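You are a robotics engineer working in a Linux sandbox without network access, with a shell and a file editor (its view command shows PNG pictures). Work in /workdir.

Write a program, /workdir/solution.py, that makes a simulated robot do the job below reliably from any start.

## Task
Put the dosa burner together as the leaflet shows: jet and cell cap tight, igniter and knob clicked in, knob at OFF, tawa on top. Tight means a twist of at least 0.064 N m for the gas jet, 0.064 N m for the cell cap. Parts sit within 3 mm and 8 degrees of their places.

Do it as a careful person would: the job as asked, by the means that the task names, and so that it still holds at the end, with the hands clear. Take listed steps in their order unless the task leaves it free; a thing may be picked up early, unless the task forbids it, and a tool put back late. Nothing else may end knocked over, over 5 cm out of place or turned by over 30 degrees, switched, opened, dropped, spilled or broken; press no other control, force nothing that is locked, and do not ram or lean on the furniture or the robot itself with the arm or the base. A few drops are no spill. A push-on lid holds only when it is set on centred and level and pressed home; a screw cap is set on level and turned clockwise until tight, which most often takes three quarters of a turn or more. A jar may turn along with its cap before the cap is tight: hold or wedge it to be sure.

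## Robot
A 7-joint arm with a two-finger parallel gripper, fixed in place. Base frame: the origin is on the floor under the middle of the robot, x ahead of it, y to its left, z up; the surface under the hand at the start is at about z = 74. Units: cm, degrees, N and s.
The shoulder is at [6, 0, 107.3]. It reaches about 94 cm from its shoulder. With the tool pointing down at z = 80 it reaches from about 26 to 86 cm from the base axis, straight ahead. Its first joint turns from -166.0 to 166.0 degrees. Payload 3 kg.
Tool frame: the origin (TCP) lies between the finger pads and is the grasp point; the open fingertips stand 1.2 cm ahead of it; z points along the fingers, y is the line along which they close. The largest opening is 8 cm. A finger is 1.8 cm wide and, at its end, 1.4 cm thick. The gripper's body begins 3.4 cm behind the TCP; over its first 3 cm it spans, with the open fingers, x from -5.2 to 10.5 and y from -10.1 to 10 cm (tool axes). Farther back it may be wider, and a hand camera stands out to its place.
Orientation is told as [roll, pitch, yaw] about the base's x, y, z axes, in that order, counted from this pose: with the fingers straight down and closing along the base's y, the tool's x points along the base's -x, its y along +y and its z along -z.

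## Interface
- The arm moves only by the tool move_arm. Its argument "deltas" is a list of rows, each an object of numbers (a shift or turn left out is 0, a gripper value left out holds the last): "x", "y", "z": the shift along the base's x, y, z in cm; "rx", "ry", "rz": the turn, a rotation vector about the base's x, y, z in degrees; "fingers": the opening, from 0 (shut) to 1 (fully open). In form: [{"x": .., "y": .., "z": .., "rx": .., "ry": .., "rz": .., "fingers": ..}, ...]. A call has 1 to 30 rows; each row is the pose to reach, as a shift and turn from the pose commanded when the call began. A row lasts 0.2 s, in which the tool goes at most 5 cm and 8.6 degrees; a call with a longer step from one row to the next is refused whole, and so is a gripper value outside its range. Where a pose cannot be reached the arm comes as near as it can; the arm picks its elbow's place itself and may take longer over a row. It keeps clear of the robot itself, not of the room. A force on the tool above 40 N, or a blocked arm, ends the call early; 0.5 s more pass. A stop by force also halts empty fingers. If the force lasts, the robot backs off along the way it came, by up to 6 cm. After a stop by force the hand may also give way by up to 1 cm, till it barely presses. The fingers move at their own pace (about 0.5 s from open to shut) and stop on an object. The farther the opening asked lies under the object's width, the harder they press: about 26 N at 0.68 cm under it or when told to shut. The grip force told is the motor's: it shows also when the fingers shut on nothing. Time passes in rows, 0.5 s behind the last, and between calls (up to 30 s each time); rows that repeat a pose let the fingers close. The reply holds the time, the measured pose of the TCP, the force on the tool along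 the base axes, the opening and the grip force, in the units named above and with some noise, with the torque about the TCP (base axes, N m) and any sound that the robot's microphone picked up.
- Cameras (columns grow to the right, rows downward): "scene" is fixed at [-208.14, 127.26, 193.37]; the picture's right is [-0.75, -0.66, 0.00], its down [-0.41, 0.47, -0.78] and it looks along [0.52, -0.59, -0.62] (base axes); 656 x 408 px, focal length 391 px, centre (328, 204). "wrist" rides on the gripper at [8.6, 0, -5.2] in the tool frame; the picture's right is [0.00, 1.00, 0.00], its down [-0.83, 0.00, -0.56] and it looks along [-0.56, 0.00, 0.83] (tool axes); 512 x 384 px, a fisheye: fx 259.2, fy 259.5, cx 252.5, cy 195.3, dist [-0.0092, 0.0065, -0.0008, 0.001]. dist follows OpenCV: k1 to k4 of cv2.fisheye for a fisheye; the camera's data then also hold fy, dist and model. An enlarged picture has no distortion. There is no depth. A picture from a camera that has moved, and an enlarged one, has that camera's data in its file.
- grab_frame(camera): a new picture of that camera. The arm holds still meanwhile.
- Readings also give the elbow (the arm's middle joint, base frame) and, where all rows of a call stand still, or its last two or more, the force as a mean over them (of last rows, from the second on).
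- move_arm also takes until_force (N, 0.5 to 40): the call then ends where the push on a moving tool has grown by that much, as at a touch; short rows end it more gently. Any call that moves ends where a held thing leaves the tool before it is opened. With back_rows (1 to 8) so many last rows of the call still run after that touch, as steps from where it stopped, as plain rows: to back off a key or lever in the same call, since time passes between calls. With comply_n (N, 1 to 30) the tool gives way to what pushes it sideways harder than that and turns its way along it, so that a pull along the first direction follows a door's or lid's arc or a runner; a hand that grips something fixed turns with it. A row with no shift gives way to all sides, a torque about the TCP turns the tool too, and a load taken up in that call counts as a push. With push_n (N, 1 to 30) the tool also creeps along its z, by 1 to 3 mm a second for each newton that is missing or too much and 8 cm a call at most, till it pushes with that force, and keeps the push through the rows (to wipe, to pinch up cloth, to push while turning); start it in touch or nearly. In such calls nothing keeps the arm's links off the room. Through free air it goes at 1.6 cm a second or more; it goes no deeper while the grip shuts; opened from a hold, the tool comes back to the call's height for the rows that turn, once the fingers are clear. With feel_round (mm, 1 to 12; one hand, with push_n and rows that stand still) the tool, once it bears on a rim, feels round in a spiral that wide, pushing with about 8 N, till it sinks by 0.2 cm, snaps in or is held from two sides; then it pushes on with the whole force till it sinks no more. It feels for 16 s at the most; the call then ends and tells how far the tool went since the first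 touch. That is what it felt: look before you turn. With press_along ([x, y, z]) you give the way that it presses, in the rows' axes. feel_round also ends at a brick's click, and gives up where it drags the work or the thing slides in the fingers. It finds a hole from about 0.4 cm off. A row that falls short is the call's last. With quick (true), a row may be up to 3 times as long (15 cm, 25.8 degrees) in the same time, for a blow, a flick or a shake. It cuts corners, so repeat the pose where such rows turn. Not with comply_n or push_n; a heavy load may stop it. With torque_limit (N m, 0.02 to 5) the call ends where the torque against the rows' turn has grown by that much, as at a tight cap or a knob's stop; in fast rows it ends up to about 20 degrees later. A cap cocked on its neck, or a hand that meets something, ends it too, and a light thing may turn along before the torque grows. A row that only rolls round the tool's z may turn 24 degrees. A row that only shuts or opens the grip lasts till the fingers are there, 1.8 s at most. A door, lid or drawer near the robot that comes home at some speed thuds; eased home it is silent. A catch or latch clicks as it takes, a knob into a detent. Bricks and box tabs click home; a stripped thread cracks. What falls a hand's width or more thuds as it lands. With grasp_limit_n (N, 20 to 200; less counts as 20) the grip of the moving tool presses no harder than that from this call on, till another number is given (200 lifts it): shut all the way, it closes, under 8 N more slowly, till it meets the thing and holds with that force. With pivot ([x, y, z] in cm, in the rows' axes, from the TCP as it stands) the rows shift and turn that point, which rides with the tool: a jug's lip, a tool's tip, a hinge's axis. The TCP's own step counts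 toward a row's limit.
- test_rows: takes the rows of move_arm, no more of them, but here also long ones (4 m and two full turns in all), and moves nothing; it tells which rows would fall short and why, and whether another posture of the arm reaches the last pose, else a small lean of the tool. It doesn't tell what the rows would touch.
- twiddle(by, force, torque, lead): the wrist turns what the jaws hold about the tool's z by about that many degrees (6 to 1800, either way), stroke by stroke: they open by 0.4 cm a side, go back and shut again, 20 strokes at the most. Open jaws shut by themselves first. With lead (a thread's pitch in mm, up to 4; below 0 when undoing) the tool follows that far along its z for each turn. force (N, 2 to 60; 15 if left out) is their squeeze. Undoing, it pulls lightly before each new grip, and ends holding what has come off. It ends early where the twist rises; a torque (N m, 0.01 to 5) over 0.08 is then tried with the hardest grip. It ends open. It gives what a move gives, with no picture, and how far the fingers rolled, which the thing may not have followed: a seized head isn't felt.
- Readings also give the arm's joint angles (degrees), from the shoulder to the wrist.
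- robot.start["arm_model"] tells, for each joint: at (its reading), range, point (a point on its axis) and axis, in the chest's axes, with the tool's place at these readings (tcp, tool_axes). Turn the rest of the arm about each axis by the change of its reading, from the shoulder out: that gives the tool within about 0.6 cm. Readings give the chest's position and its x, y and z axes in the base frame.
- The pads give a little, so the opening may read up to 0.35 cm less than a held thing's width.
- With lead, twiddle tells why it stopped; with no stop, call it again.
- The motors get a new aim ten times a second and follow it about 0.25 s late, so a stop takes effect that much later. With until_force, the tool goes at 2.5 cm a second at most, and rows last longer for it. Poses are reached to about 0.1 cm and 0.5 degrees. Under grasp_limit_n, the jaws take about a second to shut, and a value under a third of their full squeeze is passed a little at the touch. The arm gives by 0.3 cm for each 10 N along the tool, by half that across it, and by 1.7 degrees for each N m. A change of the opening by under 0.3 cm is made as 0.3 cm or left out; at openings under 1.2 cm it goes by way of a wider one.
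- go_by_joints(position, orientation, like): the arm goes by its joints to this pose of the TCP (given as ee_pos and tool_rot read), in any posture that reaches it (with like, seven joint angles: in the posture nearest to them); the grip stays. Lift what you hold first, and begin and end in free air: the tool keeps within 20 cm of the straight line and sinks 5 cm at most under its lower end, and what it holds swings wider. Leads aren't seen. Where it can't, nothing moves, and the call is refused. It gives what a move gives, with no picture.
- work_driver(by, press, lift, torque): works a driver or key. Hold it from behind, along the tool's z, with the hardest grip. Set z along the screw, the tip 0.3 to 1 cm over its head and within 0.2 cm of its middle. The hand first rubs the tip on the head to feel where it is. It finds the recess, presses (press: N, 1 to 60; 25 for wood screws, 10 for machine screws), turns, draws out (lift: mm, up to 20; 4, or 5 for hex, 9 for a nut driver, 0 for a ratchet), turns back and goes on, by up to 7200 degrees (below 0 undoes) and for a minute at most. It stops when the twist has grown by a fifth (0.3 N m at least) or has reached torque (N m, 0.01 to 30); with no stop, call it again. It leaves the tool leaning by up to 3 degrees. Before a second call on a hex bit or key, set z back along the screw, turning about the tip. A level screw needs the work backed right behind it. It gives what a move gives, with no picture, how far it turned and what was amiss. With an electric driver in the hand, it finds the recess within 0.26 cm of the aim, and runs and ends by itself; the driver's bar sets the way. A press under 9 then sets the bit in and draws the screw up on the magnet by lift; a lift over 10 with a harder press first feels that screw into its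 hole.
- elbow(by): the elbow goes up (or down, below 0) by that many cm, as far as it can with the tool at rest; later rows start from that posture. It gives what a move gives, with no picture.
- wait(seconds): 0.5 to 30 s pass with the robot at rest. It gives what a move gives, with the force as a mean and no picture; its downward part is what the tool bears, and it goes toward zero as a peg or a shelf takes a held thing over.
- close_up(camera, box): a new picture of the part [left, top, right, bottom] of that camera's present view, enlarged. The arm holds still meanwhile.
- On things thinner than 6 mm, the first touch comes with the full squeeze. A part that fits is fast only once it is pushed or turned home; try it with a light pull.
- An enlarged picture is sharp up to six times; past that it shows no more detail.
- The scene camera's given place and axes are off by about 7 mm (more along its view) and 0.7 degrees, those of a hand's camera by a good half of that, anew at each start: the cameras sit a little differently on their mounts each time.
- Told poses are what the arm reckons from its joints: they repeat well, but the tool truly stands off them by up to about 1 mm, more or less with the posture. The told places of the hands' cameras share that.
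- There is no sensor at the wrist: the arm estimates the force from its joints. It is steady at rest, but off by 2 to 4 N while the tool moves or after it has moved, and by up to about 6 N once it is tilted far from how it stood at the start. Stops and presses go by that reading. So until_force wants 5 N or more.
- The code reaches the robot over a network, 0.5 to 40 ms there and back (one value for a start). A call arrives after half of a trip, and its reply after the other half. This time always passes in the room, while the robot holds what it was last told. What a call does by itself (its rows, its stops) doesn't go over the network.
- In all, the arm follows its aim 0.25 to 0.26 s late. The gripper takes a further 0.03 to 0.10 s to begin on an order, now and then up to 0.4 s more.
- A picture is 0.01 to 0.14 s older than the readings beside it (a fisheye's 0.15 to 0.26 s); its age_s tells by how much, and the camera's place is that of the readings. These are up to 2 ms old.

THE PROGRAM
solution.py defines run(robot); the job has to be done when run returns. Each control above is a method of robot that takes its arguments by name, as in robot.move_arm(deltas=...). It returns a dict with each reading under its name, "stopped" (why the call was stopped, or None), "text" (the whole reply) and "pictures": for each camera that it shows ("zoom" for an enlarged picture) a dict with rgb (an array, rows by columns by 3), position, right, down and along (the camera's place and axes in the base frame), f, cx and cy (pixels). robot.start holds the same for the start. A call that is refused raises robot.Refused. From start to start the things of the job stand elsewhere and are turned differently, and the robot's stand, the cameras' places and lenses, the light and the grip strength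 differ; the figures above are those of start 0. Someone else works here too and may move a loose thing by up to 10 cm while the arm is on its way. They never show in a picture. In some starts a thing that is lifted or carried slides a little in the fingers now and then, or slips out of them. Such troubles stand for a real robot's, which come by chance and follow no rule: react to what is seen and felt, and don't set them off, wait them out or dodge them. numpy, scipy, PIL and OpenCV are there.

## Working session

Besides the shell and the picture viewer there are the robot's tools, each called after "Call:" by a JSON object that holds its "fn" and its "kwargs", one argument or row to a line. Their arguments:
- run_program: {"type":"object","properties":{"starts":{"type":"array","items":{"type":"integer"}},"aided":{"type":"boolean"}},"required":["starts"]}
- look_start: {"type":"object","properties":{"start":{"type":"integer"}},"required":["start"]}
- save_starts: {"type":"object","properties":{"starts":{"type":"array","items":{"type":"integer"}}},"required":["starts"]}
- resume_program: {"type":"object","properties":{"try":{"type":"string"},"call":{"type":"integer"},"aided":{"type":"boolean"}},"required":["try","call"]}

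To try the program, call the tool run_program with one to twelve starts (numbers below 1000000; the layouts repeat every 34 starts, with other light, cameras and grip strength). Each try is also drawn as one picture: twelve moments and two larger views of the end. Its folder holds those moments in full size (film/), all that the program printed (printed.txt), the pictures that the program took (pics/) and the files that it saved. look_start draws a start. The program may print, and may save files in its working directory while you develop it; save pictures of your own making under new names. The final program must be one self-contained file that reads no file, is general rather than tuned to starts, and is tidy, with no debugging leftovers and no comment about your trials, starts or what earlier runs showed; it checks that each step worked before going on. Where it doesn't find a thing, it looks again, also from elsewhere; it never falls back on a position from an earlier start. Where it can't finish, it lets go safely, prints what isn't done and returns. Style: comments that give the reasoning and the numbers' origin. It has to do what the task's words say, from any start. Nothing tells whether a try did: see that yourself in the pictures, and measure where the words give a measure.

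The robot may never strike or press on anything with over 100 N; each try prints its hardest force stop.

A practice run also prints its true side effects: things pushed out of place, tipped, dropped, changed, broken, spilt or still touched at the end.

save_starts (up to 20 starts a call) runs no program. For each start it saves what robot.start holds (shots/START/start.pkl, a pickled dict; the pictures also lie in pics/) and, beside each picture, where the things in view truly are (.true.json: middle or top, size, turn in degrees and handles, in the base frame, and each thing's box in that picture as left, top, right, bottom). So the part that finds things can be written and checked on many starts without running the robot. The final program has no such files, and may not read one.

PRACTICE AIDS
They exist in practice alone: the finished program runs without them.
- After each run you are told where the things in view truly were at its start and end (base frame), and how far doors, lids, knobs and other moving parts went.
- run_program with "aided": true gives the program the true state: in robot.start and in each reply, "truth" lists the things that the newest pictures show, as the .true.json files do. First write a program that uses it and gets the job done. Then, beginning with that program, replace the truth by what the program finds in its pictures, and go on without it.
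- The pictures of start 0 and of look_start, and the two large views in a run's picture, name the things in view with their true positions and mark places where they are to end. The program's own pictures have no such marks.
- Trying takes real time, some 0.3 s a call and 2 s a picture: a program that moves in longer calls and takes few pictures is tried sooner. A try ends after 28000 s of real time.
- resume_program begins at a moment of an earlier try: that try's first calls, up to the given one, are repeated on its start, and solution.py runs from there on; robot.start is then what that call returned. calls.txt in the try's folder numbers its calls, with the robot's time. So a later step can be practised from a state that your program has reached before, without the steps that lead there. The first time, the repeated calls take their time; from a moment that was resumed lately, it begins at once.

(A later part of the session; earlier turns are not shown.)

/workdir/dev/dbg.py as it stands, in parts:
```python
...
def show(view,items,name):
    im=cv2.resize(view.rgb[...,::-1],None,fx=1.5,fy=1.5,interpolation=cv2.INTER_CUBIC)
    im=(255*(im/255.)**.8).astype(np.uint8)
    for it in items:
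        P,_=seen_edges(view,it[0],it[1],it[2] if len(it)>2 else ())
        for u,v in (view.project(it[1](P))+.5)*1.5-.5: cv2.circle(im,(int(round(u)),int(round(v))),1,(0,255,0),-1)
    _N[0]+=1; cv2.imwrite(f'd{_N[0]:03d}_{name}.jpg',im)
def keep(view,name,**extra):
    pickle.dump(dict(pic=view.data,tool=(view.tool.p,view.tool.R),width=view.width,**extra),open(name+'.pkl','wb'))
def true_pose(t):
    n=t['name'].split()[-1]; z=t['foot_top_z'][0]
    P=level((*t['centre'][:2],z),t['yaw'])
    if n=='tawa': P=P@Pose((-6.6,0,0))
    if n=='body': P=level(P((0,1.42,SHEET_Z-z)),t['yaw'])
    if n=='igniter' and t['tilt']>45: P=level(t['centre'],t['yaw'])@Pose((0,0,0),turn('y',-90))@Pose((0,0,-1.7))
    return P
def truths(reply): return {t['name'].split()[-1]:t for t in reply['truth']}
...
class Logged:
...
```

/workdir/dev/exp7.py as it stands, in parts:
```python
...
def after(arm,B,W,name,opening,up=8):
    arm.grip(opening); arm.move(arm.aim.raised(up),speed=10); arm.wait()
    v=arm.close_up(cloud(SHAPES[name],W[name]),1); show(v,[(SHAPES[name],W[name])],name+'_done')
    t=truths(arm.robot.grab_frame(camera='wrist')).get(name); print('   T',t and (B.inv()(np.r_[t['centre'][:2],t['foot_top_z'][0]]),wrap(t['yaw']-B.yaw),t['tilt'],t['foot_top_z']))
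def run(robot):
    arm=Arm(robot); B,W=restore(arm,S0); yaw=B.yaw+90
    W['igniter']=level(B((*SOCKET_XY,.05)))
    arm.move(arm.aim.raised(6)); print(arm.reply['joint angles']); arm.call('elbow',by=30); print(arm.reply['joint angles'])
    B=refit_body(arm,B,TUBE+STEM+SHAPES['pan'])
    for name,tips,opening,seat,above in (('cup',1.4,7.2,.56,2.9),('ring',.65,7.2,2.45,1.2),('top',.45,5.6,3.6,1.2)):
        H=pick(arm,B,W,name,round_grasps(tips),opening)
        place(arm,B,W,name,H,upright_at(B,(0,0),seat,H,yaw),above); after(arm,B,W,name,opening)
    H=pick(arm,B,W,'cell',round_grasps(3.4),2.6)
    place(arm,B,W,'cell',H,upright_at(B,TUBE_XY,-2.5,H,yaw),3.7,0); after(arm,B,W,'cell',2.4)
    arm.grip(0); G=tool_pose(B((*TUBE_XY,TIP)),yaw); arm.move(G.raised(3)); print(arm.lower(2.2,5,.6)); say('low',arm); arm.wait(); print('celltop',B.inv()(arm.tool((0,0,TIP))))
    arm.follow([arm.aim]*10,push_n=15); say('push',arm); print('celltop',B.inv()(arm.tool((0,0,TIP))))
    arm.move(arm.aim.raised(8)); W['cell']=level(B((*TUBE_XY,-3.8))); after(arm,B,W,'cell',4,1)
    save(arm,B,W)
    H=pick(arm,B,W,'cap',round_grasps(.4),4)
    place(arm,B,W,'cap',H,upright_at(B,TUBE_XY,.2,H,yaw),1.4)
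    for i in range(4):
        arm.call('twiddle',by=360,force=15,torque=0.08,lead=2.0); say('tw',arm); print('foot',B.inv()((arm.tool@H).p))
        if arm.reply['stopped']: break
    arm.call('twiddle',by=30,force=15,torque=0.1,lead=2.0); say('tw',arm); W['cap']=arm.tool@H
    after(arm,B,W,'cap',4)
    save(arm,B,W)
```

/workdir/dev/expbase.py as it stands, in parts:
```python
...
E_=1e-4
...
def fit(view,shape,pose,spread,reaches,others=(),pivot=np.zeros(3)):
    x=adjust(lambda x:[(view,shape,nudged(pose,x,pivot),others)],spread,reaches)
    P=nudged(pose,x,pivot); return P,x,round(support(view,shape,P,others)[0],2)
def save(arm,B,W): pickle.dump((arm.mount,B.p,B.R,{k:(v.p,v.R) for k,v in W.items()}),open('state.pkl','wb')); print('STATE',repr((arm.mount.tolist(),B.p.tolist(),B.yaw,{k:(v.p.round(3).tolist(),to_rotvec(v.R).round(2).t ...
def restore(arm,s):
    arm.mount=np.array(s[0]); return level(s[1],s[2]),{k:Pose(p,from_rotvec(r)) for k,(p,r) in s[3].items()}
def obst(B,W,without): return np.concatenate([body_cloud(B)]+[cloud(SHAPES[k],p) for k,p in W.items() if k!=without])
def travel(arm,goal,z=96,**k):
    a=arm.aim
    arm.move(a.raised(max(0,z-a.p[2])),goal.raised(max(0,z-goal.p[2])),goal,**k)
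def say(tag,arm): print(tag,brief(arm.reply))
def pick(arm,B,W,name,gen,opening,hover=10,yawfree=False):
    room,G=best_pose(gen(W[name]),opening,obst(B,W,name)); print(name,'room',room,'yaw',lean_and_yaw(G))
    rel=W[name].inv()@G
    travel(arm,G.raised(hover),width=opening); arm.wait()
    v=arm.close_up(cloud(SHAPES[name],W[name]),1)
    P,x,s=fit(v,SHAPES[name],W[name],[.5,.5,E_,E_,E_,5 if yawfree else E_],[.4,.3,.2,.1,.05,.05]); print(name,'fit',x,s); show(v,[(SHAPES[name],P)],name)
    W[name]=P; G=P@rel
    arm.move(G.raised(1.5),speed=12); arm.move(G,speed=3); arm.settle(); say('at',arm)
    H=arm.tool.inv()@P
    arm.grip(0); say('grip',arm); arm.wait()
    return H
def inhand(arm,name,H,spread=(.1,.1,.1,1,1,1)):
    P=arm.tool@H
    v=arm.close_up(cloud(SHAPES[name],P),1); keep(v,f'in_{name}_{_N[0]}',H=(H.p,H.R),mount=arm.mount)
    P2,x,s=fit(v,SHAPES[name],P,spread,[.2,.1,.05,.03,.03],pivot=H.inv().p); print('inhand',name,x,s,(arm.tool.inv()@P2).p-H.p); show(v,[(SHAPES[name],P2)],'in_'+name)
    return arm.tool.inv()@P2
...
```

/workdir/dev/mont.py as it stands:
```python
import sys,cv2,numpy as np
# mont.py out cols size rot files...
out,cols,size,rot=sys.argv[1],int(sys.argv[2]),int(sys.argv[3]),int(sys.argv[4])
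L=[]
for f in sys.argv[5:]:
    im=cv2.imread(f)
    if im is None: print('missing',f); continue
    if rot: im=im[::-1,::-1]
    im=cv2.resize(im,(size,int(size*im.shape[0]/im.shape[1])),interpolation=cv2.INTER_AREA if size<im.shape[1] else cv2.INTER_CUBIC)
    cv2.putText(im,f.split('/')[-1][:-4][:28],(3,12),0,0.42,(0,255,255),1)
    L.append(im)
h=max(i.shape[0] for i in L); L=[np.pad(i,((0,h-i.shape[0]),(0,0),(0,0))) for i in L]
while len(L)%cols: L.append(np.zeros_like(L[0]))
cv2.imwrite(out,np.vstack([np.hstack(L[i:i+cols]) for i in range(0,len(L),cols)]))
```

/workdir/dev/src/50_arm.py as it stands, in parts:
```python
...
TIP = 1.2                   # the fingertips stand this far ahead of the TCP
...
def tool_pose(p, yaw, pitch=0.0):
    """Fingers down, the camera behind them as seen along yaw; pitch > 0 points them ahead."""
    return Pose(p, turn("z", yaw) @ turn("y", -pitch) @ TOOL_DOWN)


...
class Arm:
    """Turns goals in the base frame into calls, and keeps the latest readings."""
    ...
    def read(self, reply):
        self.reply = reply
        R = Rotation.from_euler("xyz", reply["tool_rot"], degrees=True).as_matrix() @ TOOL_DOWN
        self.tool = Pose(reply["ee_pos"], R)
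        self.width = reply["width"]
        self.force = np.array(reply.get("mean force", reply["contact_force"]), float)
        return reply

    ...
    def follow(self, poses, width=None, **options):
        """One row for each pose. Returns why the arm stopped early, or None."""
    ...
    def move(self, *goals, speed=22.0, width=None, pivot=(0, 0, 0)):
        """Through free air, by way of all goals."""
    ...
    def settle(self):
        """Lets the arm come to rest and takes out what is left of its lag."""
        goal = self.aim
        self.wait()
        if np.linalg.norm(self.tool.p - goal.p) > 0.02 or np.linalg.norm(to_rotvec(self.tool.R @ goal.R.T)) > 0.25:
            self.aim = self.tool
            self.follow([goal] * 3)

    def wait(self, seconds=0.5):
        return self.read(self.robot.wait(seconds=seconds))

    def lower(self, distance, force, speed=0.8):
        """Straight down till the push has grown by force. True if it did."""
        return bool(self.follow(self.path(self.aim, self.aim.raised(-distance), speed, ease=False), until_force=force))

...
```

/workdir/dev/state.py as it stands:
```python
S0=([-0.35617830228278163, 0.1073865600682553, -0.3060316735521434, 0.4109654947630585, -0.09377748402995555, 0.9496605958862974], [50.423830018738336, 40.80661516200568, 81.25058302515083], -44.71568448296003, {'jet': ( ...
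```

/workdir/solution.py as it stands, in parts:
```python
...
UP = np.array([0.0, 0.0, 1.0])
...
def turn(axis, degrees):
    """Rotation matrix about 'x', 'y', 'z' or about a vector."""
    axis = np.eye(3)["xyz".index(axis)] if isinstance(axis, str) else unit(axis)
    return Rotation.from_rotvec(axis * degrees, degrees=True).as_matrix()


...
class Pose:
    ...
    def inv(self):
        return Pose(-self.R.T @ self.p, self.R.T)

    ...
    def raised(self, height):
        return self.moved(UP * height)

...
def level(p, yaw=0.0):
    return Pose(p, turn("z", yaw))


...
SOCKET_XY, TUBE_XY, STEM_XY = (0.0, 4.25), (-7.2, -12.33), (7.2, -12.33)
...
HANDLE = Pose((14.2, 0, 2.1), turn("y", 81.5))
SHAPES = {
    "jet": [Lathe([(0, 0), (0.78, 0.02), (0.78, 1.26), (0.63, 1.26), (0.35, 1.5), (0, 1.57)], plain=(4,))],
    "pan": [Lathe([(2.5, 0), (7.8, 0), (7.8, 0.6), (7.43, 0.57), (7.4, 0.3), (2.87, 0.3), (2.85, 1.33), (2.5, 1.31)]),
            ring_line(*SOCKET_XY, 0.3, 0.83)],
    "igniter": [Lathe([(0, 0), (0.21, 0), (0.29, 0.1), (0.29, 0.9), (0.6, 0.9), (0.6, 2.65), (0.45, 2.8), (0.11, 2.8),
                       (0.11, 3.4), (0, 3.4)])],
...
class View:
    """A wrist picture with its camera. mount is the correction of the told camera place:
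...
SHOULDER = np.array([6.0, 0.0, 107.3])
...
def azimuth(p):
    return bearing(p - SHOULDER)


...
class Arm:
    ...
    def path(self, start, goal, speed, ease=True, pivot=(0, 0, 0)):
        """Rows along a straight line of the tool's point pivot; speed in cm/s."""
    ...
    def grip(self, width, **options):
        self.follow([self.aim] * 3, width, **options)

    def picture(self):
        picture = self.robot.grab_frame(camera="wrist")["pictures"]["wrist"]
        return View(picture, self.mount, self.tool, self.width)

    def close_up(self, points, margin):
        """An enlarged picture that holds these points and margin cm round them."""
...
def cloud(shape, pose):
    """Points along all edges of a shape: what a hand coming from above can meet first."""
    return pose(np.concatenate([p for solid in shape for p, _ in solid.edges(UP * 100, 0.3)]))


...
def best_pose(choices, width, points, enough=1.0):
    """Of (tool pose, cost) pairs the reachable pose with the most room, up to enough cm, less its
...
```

```bash
cd /workdir && grep STATE runs/020_start0/printed.txt | tail -1 | sed 's/^STATE /S0=/' > dev/state.py && python3 - <<'EOF'
p='dev/src/50_arm.py'; s=open(p).read()
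s=s.replace('''    def lower(self''','''    def rest(self):
        """A halt in free air. There the arm stands where it is told, so the count starts afresh."""
        self.wait()
        self.aim = self.tool

    def lower(self''')
open(p,'w').write(s)
p='dev/expbase.py'; s=open(p).read()
s=s.replace("travel(arm,G.raised(hover),width=opening); arm.wait()","travel(arm,G.raised(hover),width=opening); arm.rest()")
open(p,'w').write(s)
s=open('dev/exp7.py').read()
i=s.index('def run'); head=s[:i]
open('dev/exp10.py','w').write(head+'''
def run(robot):
    robot=Logged(robot)
    arm=Arm(robot); B,W=restore(arm,S0); yaw=B.yaw+90; arm.rest()
    G=tool_pose(B((*STEM_XY,2.7+TIP)),yaw+90)
    arm.move(G.raised(5),width=0); arm.move(G.raised(.6),speed=6); arm.settle(); print(arm.lower(1.2,5,.6)); print('top',B.inv()(arm.tool((0,0,TIP))))
    arm.follow([arm.aim]*10,push_n=28); say('push',arm); print('top',B.inv()(arm.tool((0,0,TIP))))
    arm.move(arm.aim.raised(3),speed=6); W['knob']=level(B((*STEM_XY,.17)),B.yaw); arm.move(tool_pose(arm.aim.p+UP*3,yaw));after(arm,B,W,'knob',2.6,1)
    def stand_grasps(P):
        return [(tool_pose(P(turn('z',a)@[4.7,0,4.75+TIP-.9]),P.yaw+a+f),0) for a in (45,135,225,315) for f in (0,180)]
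    H=pick(arm,B,W,'stand',stand_grasps,2.6,16,True); 
    arm.move(arm.aim.raised(2),speed=4); arm.wait(); say('lifted',arm); H2=inhand(arm,'stand',H,(.1,.1,.1,2,2,2))
    room,G=best_pose([(level(B.p,B.yaw+k*90)@H.inv(),0) for k in range(4)],2.6,obst(B,W,'stand'))
    travel(arm,G.raised(6),z=97); arm.settle(); inhand(arm,'stand',H,(.1,.1,.1,2,2,2)); arm.move(G.raised(1.2),speed=5)
    print(arm.lower(1.6,5,0.6)); say('low',arm); arm.wait(); print('foot',B.inv()((arm.tool@H).p)); W['stand']=arm.tool@H
    after(arm,B,W,'stand',2.6,12); save(arm,B,W)
    def tawa_grasps(P):
        return [(tool_pose((P@HANDLE)((0,0,1.8))+UP*.3,P.yaw+180,8.5),0)]
    H=pick(arm,B,W,'tawa',tawa_grasps,4.4,20,True)
    for i in range(4):
        arm.move(arm.aim.raised(1),speed=2); arm.wait(); say('lifted',arm); t=truths(robot.grab_frame(camera='wrist')).get('tawa'); print(t)
    inhand(arm,'tawa',H,(.1,.1,.1,3,3,3))
''')
EOF
cat dev/src/*.py dev/dbg.py dev/expbase.py dev/state.py dev/exp10.py > solution.py
```

```text
(no output)
```

Call:
{"fn": "resume_program", "kwargs": {
  "try": "020_start0",
  "call": 333,
  "aided": true
}}

```text
start 0: the program crashed; ended at 699 s after 58 calls; force stops 1, the hardest at 53 N; side effects: none; picture: runs/022_start0/film.png
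truly, at the start (base frame, cm): steel burner body middle [49.6, 39.7, 78.7], turned -45.0 degrees; drip pan middle [14.9, 59.9, 75.7], turned -131.0 degrees; burner cup middle [38.5, 57.0, 76.3], turned -46.0 degrees; flame ring middle [32.4, 51.0, 75.8], turned -46.0 degrees; burner top middle [29.7, 43.3, 75.7], turned 43.0 degrees; round pan stand middle [33.2, 73.1, 78.0], turned -46.0 degrees; igniter cell middle [74.2, 8.6, 77.5], turned -40.0 degrees; black iron tawa middle [71.5, 20.2, 77.4], turned -130.0 degrees; gas jet middle [29.1, 55.0, 75.7], turned -41.0 degrees; spark igniter middle [44.4, 67.2, 75.6], turned 65.0 degrees; gas knob middle [68.9, 3.3, 76.2], turned -40.0 degrees; cell cap middle [56.6, 14.9, 75.9], turned -40.0 degrees; parts board middle [71.1, 19.7, 75.1], turned -40.0 degrees
truly, at the end (base frame, cm): steel burner body middle [49.4, 39.6, 78.7], turned -45.0 degrees; drip pan middle [50.4, 40.7, 81.9], turned -45.0 degrees; burner cup middle [50.4, 40.7, 83.1], turned 18.0 degrees; flame ring middle [50.4, 40.7, 84.6], turned 34.0 degrees; burner top middle [50.4, 40.8, 85.5], turned 101.0 degrees; round pan stand middle [50.4, 40.7, 84.2], turned -44.0 degrees; black iron tawa middle [71.1, 19.8, 77.4], turned -130.0 degrees; spark igniter middle [53.5, 43.7, 83.0], turned 78.0 degrees; gas knob middle [69.7, 3.5, 76.2], turned -39.0 degrees; parts board middle [71.1, 19.7, 75.1], turned -40.0 degrees; dosa burner leaflet middle [90.8, 49.2, 87.3], turned -42.0 degrees
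    0.    -0.     0.227] 0.54
at time: 687.8 | ee_pos: [65.52, 13.13, 77.69] | tool_rot: [0.1, -8.5, 50.4] | contact_force: [1.0, 1.7, 0.3] | mean force: [1.03, 1.73, 0.31] | moment: [-0.22, 0.1, 0.24] | width: 4.41 | finger_force: 0.1 | stops so far: 1, the hardest at 53 N
grip time: 689.1 | ee_pos: [65.52, 13.13, 77.71] | tool_rot: [0.1, -8.5, 49.9] | contact_force: [2.9, 0.2, 2.6] | mean force: [2.29, 0.7, 1.93] | moment: [-0.26, 0.19, 0.18] | width: 2.48 | finger_force: 26.0 | stops so far: 1, the hardest at 53 N
lifted time: 692.5 | ee_pos: [65.52, 13.23, 78.58] | tool_rot: [0.1, -8.5, 50.0] | contact_force: [1.6, 2.8, -3.9] | mean force: [1.66, 2.82, -3.89] | moment: [-0.35, -0.01, 0.08] | width: 2.48 | finger_force: 26.4 | stops so far: 1, the hardest at 53 N
{'name': 'black iron tawa', 'centre': [71.5, 20.3, 77.9], 'size': [36.2, 23.0, 4.8], 'yaw': -130.0, 'tilt': 2, 'foot_top_z': [74.9, 80.9], 'handles': [[63.2, 10.4, 78.9]]}
lifted time: 694.9 | ee_pos: [65.47, 13.22, 79.5] | tool_rot: [0.1, -8.6, 50.0] | contact_force: [2.0, 1.8, -3.8] | mean force: [2.04, 1.85, -3.76] | moment: [-0.06, 0.04, 0.05] | width: 2.48 | finger_force: 26.3 | stops so far: 1, the hardest at 53 N
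{'name': 'black iron tawa', 'centre': [71.5, 20.2, 78.4], 'size': [36.2, 23.0, 4.8], 'yaw': -130.0, 'tilt': 4, 'foot_top_z': [74.7, 82.1], 'handles': [[63.2, 10.4, 79.9]]}
lifted time: 697.4 | ee_pos: [65.5, 13.18, 80.55] | tool_rot: [0.1, -8.5, 50.1] | contact_force: [0.8, 2.0, -3.9] | mean force: [0.77, 2.04, -3.9] | moment: [-0.08, -0.12, 0.18] | width: 2.48 | finger_force: 26.2 | stops so far: 1, the hardest at 53 N
{'name': 'black iron tawa', 'centre': [71.4, 20.2, 79.1], 'size': [36.2, 23.0, 4.8], 'yaw': -130.0, 'tilt': 7, 'foot_top_z': [74.6, 83.5], 'handles': [[63.2, 10.4, 81.0]]}
Traceback (most recent call last):
  File "solution.py", line 696, in run
    arm.move(arm.aim.raised(1),speed=2); arm.wait(); say('lifted',arm); t=truths(robot.grab_frame(camera='wrist')).get('tawa'); print(t)
    ~~~~~~~~^^^^^^^^^^^^^^^^^^^^^^^^^^^
  File "solution.py", line 487, in move
    raise Trouble(f"the arm stopped on its way: {why}")
<run_path>.Trouble: the arm stopped on its way: stopped in row 4: the held thing left the tool; the commanded pose is now the measured one
```

```bash
cd /workdir && grep -v STATE runs/022_start0/printed.txt | cut -c1-330 | sed 's/contact_force[^|]*|//'; python3 dev/mont.py dev/m.png 4 440 0 runs/022_start0/d*.jpg
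```

```text
False
top [  7.216 -12.309   2.119]
push time: 634.9 | ee_pos: [46.91, 26.98, 83.45] | tool_rot: [-0.2, -0.1, 135.3] |  mean force: [-6.83, -3.49, 21.04] | moment: [-0.15, -0.15, 0.28] | width: 0.0 | finger_force: 20.4 | stops so far: 1, the hardest at 53 N
top [  7.23  -12.304   0.999]
   T (array([ 40.016, -12.969,  -6.251]), 5.5756844820003835, 0, [75.0, 77.5])
stand room 3.0 yaw (array([ 0., -0.,  0.]), 89.0)
stand fit [-0.137  0.115  0.     0.    -0.     0.722] 0.6
at time: 654.6 | ee_pos: [33.04, 68.55, 80.02] | tool_rot: [0.1, 0.2, 90.1] |  mean force: [1.51, 0.34, 0.24] | moment: [-0.01, 0.07, 0.08] | width: 2.59 | finger_force: 0.0 | stops so far: 1, the hardest at 53 N
grip time: 655.9 | ee_pos: [33.05, 68.55, 80.01] | tool_rot: [0.1, 0.2, 90.0] |  mean force: [2.61, 0.59, 0.78] | moment: [-0.11, 0.2, 0.08] | width: 0.59 | finger_force: 26.3 | stops so far: 1, the hardest at 53 N
lifted time: 659.4 | ee_pos: [33.05, 68.44, 81.94] | tool_rot: [0.1, -0.1, 90.1] |  mean force: [0.67, 1.16, -5.22] | moment: [-0.3, -0.06, 0.06] | width: 0.59 | finger_force: 26.3 | stops so far: 1, the hardest at 53 N
inhand stand [-0.007 -0.093  0.088  0.211  0.177  0.272] 0.62 [ 0.075  0.045 -0.106]
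inhand stand [-0.012 -0.061  0.065  0.025  0.277  0.282] 0.58 [ 0.058  0.06  -0.068]
True
low time: 671.5 | ee_pos: [50.43, 36.15, 86.2] | tool_rot: [0.1, 0.0, 91.0] |  moment: [-0.16, -0.01, 0.2] | width: 0.59 | finger_force: 26.4 | stops so far: 1, the hardest at 53 N | stopped in row 14: the force on the tool changed by as much as was asked; the commanded pose now lies on the row'
foot [-0.019  0.007 -0.044]
   T (array([ 0.089, -0.086, -0.051]), 0.5756844820003835, 0, [81.2, 87.2])
tawa room 3.0 yaw (array([ 6.511, -5.464,  0.   ]), 50.000000000000014)
tawa fit [-0.024  0.173  0.     0.    -0.     0.227] 0.54
at time: 687.8 | ee_pos: [65.52, 13.13, 77.69] | tool_rot: [0.1, -8.5, 50.4] |  mean force: [1.03, 1.73, 0.31] | moment: [-0.22, 0.1, 0.24] | width: 4.41 | finger_force: 0.1 | stops so far: 1, the hardest at 53 N
grip time: 689.1 | ee_pos: [65.52, 13.13, 77.71] | tool_rot: [0.1, -8.5, 49.9] |  mean force: [2.29, 0.7, 1.93] | moment: [-0.26, 0.19, 0.18] | width: 2.48 | finger_force: 26.0 | stops so far: 1, the hardest at 53 N
lifted time: 692.5 | ee_pos: [65.52, 13.23, 78.58] | tool_rot: [0.1, -8.5, 50.0] |  mean force: [1.66, 2.82, -3.89] | moment: [-0.35, -0.01, 0.08] | width: 2.48 | finger_force: 26.4 | stops so far: 1, the hardest at 53 N
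{'name': 'black iron tawa', 'centre': [71.5, 20.3, 77.9], 'size': [36.2, 23.0, 4.8], 'yaw': -130.0, 'tilt': 2, 'foot_top_z': [74.9, 80.9], 'handles': [[63.2, 10.4, 78.9]]}
lifted time: 694.9 | ee_pos: [65.47, 13.22, 79.5] | tool_rot: [0.1, -8.6, 50.0] |  mean force: [2.04, 1.85, -3.76] | moment: [-0.06, 0.04, 0.05] | width: 2.48 | finger_force: 26.3 | stops so far: 1, the hardest at 53 N
{'name': 'black iron tawa', 'centre': [71.5, 20.2, 78.4], 'size': [36.2, 23.0, 4.8], 'yaw': -130.0, 'tilt': 4, 'foot_top_z': [74.7, 82.1], 'handles': [[63.2, 10.4, 79.9]]}
lifted time: 697.4 | ee_pos: [65.5, 13.18, 80.55] | tool_rot: [0.1, -8.5, 50.1] |  mean force: [0.77, 2.04, -3.9] | moment: [-0.08, -0.12, 0.18] | width: 2.48 | finger_force: 26.2 | stops so far: 1, the hardest at 53 N
{'name': 'black iron tawa', 'centre': [71.4, 20.2, 79.1], 'size': [36.2, 23.0, 4.8], 'yaw': -130.0, 'tilt': 7, 'foot_top_z': [74.6, 83.5], 'handles': [[63.2, 10.4, 81.0]]}
Traceback (most recent call last):
  File "solution.py", line 696, in run
    arm.move(arm.aim.raised(1),speed=2); arm.wait(); say('lifted',arm); t=truths(robot.grab_frame(camera='wrist')).get('tawa'); print(t)
    ~~~~~~~~^^^^^^^^^^^^^^^^^^^^^^^^^^^
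  File "solution.py", line 487, in move
    raise Trouble(f"the arm stopped on its way: {why}")
<run_path>.Trouble: the arm stopped on its way: stopped in row 4: the held thing left the tool; the commanded pose is now the measured one
```

View /workdir/dev/m.png

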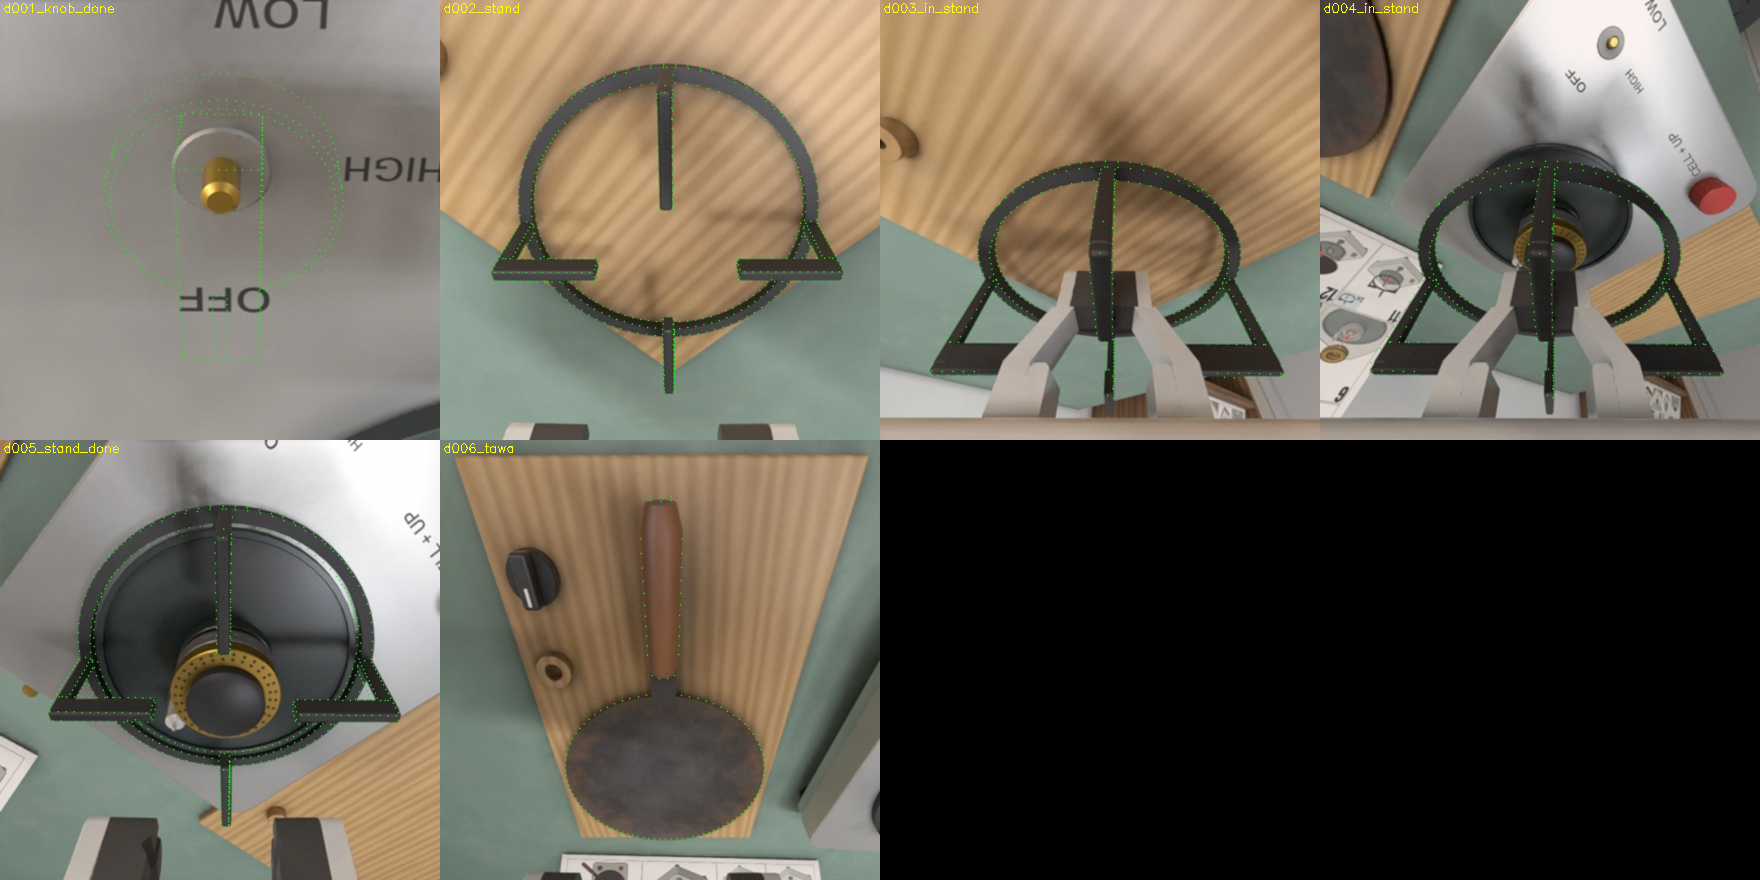

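```bash
cd /workdir && cat > dev/exp11.py <<'EOF'
def run(robot):
    robot=Logged(robot)
    arm=Arm(robot); B,_=restore(arm,S0); T=truths(robot.start); P=true_pose(T['tawa']); S=SHAPES['tawa']
    def look(P):
        G=tool_pose(P((13,0,22)),P.yaw+180)
        travel(arm,G,width=4.4); arm.rest()
        P=true_pose(truths(robot.grab_frame(camera='wrist'))['tawa']); P=level(np.r_[P.p[:2],75],P.yaw)
        v=arm.close_up(cloud(S,P),1); P,x,s=fit(v,S,P,[.5,.5,E_,E_,E_,3],[.4,.3,.2,.1,.05,.05]); print('fit',x,s); return P
    for tag,pt,pitch in (('handle deep',HANDLE((0,0,1.2))-UP*.2,0),('strap',np.array([12.9,0,1.35]),-5),('handle mid',HANDLE((0,0,2.5))-UP*.2,8)):
        P=look(P); G=tool_pose(P(pt),P.yaw+180,pitch); print('==',tag)
        arm.move(G.raised(3),speed=12); arm.rest(); F0=arm.force; M0=np.array(arm.reply['moment']); print('stop',arm.follow(arm.path(arm.aim,G,2),until_force=6)); arm.wait(); print('short',arm.tool.p-G.p)
        arm.grip(0); arm.wait(); print('width',arm.width); show(arm.picture(),[],'g')
        up=0
        for i in range(9):
            why=arm.follow(arm.path(arm.aim,arm.aim.raised(1.5),2)); arm.wait(); up+=1.5
            t=truths(robot.grab_frame(camera='wrist')).get('tawa')
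            print(up,why,'w',arm.width,'F',(arm.force-F0)@arm.tool.R,'M',(np.array(arm.reply['moment'])-M0)@arm.tool.R,t and (t['tilt'],t['foot_top_z'],arm.tool.inv()(t['handles'][0])))
            if why: break
        show(arm.picture(),[],'up')
        if not why: arm.follow(arm.path(arm.aim,arm.aim.raised(-up),3),until_force=15)
        arm.grip(4.4); arm.move(arm.aim.raised(10))
EOF
cat dev/src/*.py dev/dbg.py dev/expbase.py dev/state.py dev/exp11.py > solution.py
```

```text
(no output)
```

Call:
{"fn": "run_program", "kwargs": {
  "starts": [0],
  "aided": true
}}

```text
start 0: the program ran to its end; ended at 142 s after 130 calls; force stops 0; side effects: none; picture: runs/023_start0/film.png
truly, at the start (base frame, cm): steel burner body middle [49.6, 39.7, 78.7], turned -45.0 degrees; drip pan middle [14.9, 59.9, 75.7], turned -131.0 degrees; burner cup middle [38.5, 57.0, 76.3], turned -46.0 degrees; flame ring middle [32.4, 51.0, 75.8], turned -46.0 degrees; burner top middle [29.7, 43.3, 75.7], turned 43.0 degrees; round pan stand middle [33.2, 73.1, 78.0], turned -46.0 degrees; igniter cell middle [74.2, 8.6, 77.5], turned -40.0 degrees; black iron tawa middle [71.5, 20.2, 77.4], turned -130.0 degrees; gas jet middle [29.1, 55.0, 75.7], turned -41.0 degrees; spark igniter middle [44.4, 67.2, 75.6], turned 65.0 degrees; gas knob middle [68.9, 3.3, 76.2], turned -40.0 degrees; cell cap middle [56.6, 14.9, 75.9], turned -40.0 degrees; parts board middle [71.1, 19.7, 75.1], turned -40.0 degrees
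truly, at the end (base frame, cm): steel burner body middle [49.6, 39.7, 78.7], turned -45.0 degrees; drip pan middle [14.9, 59.9, 75.7], turned -131.0 degrees; burner cup middle [38.5, 57.0, 76.3], turned -46.0 degrees; flame ring middle [32.4, 51.0, 75.8], turned -46.0 degrees; round pan stand middle [33.2, 73.1, 78.0], turned -46.0 degrees; igniter cell middle [74.2, 8.6, 77.5], turned -40.0 degrees; black iron tawa middle [71.3, 19.9, 77.4], turned -130.0 degrees; gas knob middle [68.9, 3.3, 76.2], turned -40.0 degrees; cell cap middle [56.6, 14.9, 75.9], turned -40.0 degrees; parts board middle [71.1, 19.7, 75.1], turned -40.0 degrees; dosa burner leaflet middle [90.8, 49.2, 87.3], turned -42.0 degrees
48 F [ 0.09  -0.957  5.61 ] M [0.075 0.028 0.17 ] (28, [74.2, 95.4], array([ 3.558, -0.052, -2.304]))
13.5 None w 2.48 F [-0.814  0.721  4.788] M [0.356 0.068 0.031] (32, [74.3, 97.3], array([ 3.345, -0.068, -2.478]))
fit [ 0.054  0.354  0.     0.    -0.     0.3  ] 0.66
== strap
stop None
short [-0.037 -0.024  0.05 ]
width 2.2
1.5 None w 2.2 F [-2.094  0.451  5.689] M [0.078 0.331 0.277] (4, [74.7, 81.9], array([ 6.873, -0.109, -1.24 ]))
3.0 None w 2.2 F [0.051 2.119 4.754] M [ 0.238  0.144 -0.029] (8, [74.5, 84.3], array([ 6.765, -0.089, -1.762]))
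4.5 None w 2.2 F [0.028 2.331 5.313] M [0.12  0.013 0.081] (12, [74.4, 86.7], array([ 6.614, -0.075, -2.238]))
6.0 None w 2.2 F [0.293 0.973 7.965] M [0.043 0.701 0.021] (16, [74.3, 88.8], array([ 6.473, -0.035, -2.545]))
7.5 None w 2.2 F [-1.859  0.263  8.458] M [0.047 0.929 0.042] (15, [76.2, 90.2], array([ 6.497, -0.003, -2.558]))
9.0 None w 2.2 F [-0.111  2.306  8.23 ] M [0.146 0.726 0.112] (15, [77.7, 91.7], array([ 6.473, -0.076, -2.53 ]))
10.5 None w 2.2 F [-0.589  0.722  8.511] M [0.032 0.615 0.071] (15, [79.1, 93.2], array([ 6.578, -0.031, -2.56 ]))
12.0 None w 2.2 F [-0.839  2.112  8.059] M [0.142 0.79  0.162] (15, [80.7, 94.7], array([ 6.549, -0.098, -2.553]))
13.5 None w 2.2 F [0.108 0.902 7.845] M [0.234 0.55  0.121] (15, [82.1, 96.1], array([ 6.517, -0.078, -2.466]))
fit [-0.102  0.111  0.     0.    -0.     0.544] 0.56
== handle mid
stop None
short [-0.036  0.016  0.   ]
width 2.48
1.5 None w 2.48 F [-1.442  1.772  4.925] M [ 0.229 -0.057  0.008] (3, [74.8, 81.6], array([ 2.732, -0.054, -1.106]))
3.0 None w 2.48 F [1.384 1.221 4.733] M [ 0.157 -0.117  0.22 ] (6, [74.6, 83.4], array([ 2.708, -0.003, -1.229]))
4.5 None w 2.48 F [0.694 1.762 4.197] M [0.084 0.005 0.19 ] (10, [74.4, 85.6], array([ 2.642, -0.031, -1.31 ]))
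6.0 None w 2.48 F [1.163 1.833 4.705] M [ 0.039 -0.161  0.115] (13, [74.2, 87.6], array([ 2.534, -0.011, -1.431]))
7.5 None w 2.48 F [-0.696  0.948  4.317] M [0.044 0.06  0.044] (17, [73.9, 89.7], array([ 2.447, -0.088, -1.59 ]))
9.0 None w 2.48 F [1.576 1.315 3.56 ] M [ 0.11  -0.138 -0.077] (20, [73.7, 91.8], array([ 2.38 , -0.012, -1.752]))
10.5 None w 2.48 F [0.528 1.311 3.811] M [ 0.008 -0.184  0.029] (24, [73.5, 93.8], array([ 2.275, -0.07 , -1.777]))
12.0 None w 2.48 F [0.388 0.232 5.036] M [-0.231  0.036 -0.088] (27, [73.4, 95.7], array([ 2.185, -0.045, -1.951]))
13.5 None w 2.48 F [0.23  1.341 4.334] M [-0.075  0.056  0.061] (31, [73.4, 97.6], array([ 2.095, -0.073, -1.949]))
```

```bash
cd /workdir && head -14 runs/023_start0/printed.txt | cut -c1-200; python3 dev/mont.py dev/m.png 3 560 0 runs/023_start0/d*.jpg
```

```text
fit [-0.046  0.081  0.     0.    -0.     0.085] 0.54
== handle deep
stop None
short [ 0.046 -0.016  0.013]
width 2.48
1.5 None w 2.48 F [0.007 0.959 2.45 ] M [ 0.315 -0.029  0.02 ] (3, [74.8, 81.7], array([ 4.206, -0.036, -1.05 ]))
3.0 None w 2.48 F [0.085 0.33  3.351] M [ 0.192 -0.003 -0.079] (7, [74.6, 83.7], array([ 4.046, -0.014, -1.166]))
4.5 None w 2.48 F [-0.627  0.257  4.259] M [0.144 0.141 0.05 ] (10, [74.5, 85.7], array([ 4.074, -0.041, -1.363]))
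6.0 None w 2.48 F [0.936 0.475 4.612] M [0.215 0.055 0.07 ] (14, [74.4, 87.7], array([ 3.939, -0.032, -1.543]))
7.5 None w 2.48 F [0.332 0.094 4.241] M [ 0.184  0.002 -0.01 ] (17, [74.3, 89.6], array([ 3.84 , -0.041, -1.693]))
9.0 None w 2.48 F [-0.112 -0.89   4.09 ] M [ 0.027  0.173 -0.01 ] (21, [74.3, 91.6], array([ 3.802, -0.009, -1.953]))
10.5 None w 2.48 F [0.553 0.    4.721] M [ 0.173  0.051 -0.02 ] (24, [74.2, 93.5], array([ 3.686, -0.055, -2.074]))
12.0 None w 2.48 F [ 0.09  -0.957  5.61 ] M [0.075 0.028 0.17 ] (28, [74.2, 95.4], array([ 3.558, -0.052, -2.304]))
13.5 None w 2.48 F [-0.814  0.721  4.788] M [0.356 0.068 0.031] (32, [74.3, 97.3], array([ 3.345, -0.068, -2.478]))
```

View /workdir/dev/m.png

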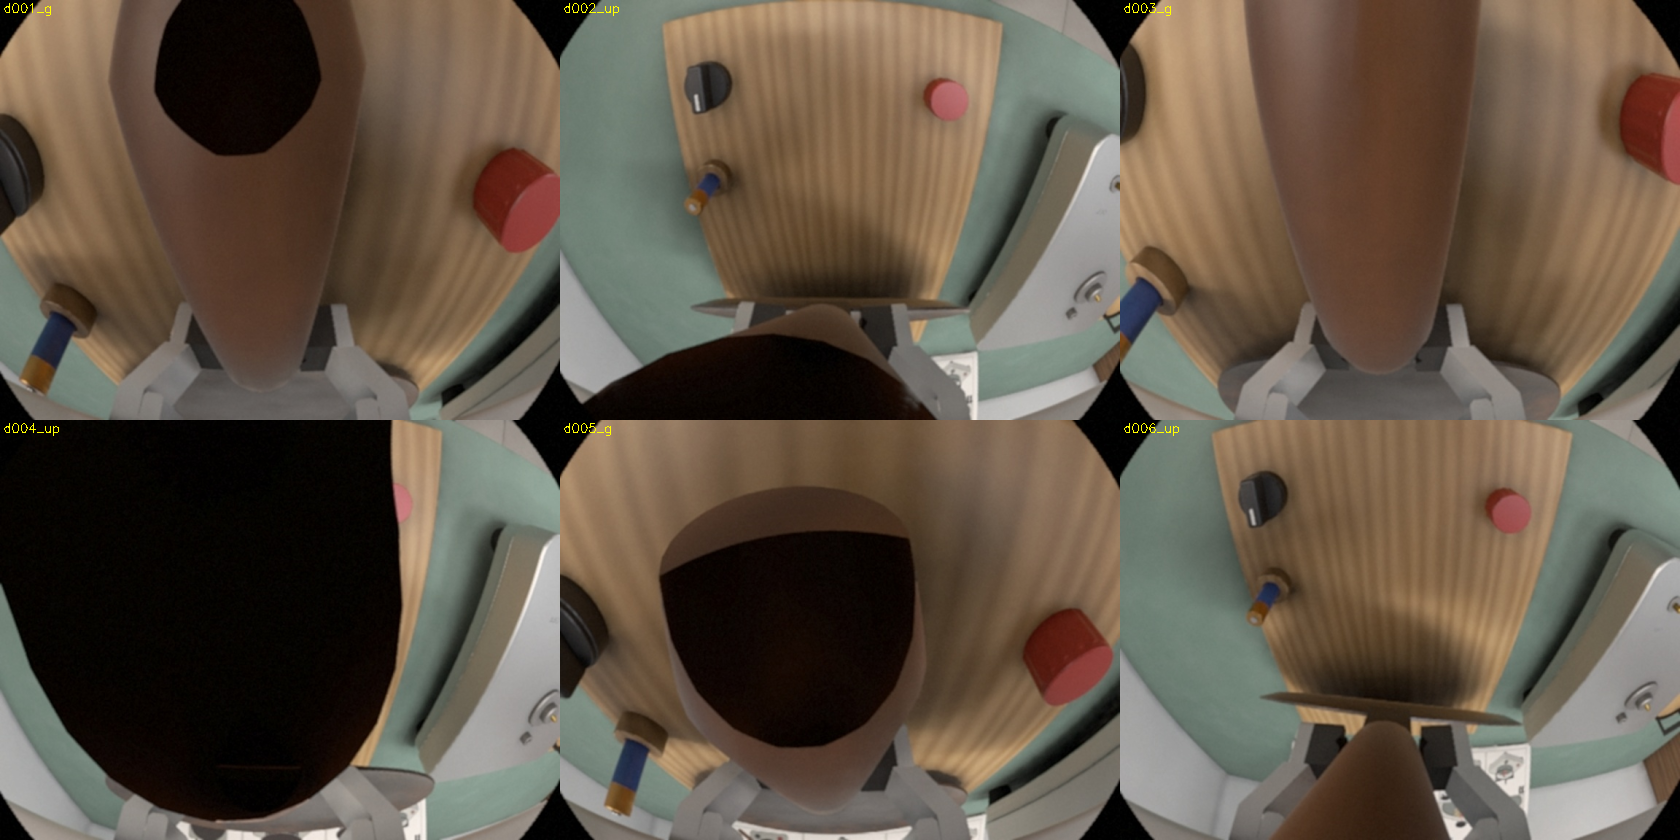

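```bash
cd /workdir && cat > dev/exp12.py <<'EOF'
def run(robot):
    arm=Arm(robot)
    def shot(tag):
        arm.rest(); r=robot.grab_frame(camera='wrist'); v=View(r['pictures']['wrist'],arm.mount,arm.tool,arm.width)
        keep(v,tag,truth=r['truth']); return truths(r)
    a=azimuth(arm.tool.p); T=truths(robot.start)
    def lookout(a): return tool_pose(np.r_[SHOULDER[:2]+42*turn('z',a)[:2,0],115],a)
    arm.move(lookout(a)); T.update(shot('look0'))
    if 'body' not in T: arm.move(lookout(30)); T.update(shot('look1'))
    B=true_pose(T['body'])
    for k,(x,y) in enumerate(((30,-9),(30,9),(0,-6),(-30,-9),(-30,9))):
        q=B((x,y,0)); a=azimuth(q); r=min(72,np.hypot(q[0]-6,q[1]))
        arm.move(tool_pose(np.r_[SHOULDER[:2]+r*turn('z',a)[:2,0],100],a)); T.update(shot(f'over{k}'))
    pickle.dump(T,open('truth.pkl','wb'))
EOF
cat dev/src/*.py dev/dbg.py dev/exp12.py > solution.py
```

```text
(no output)
```

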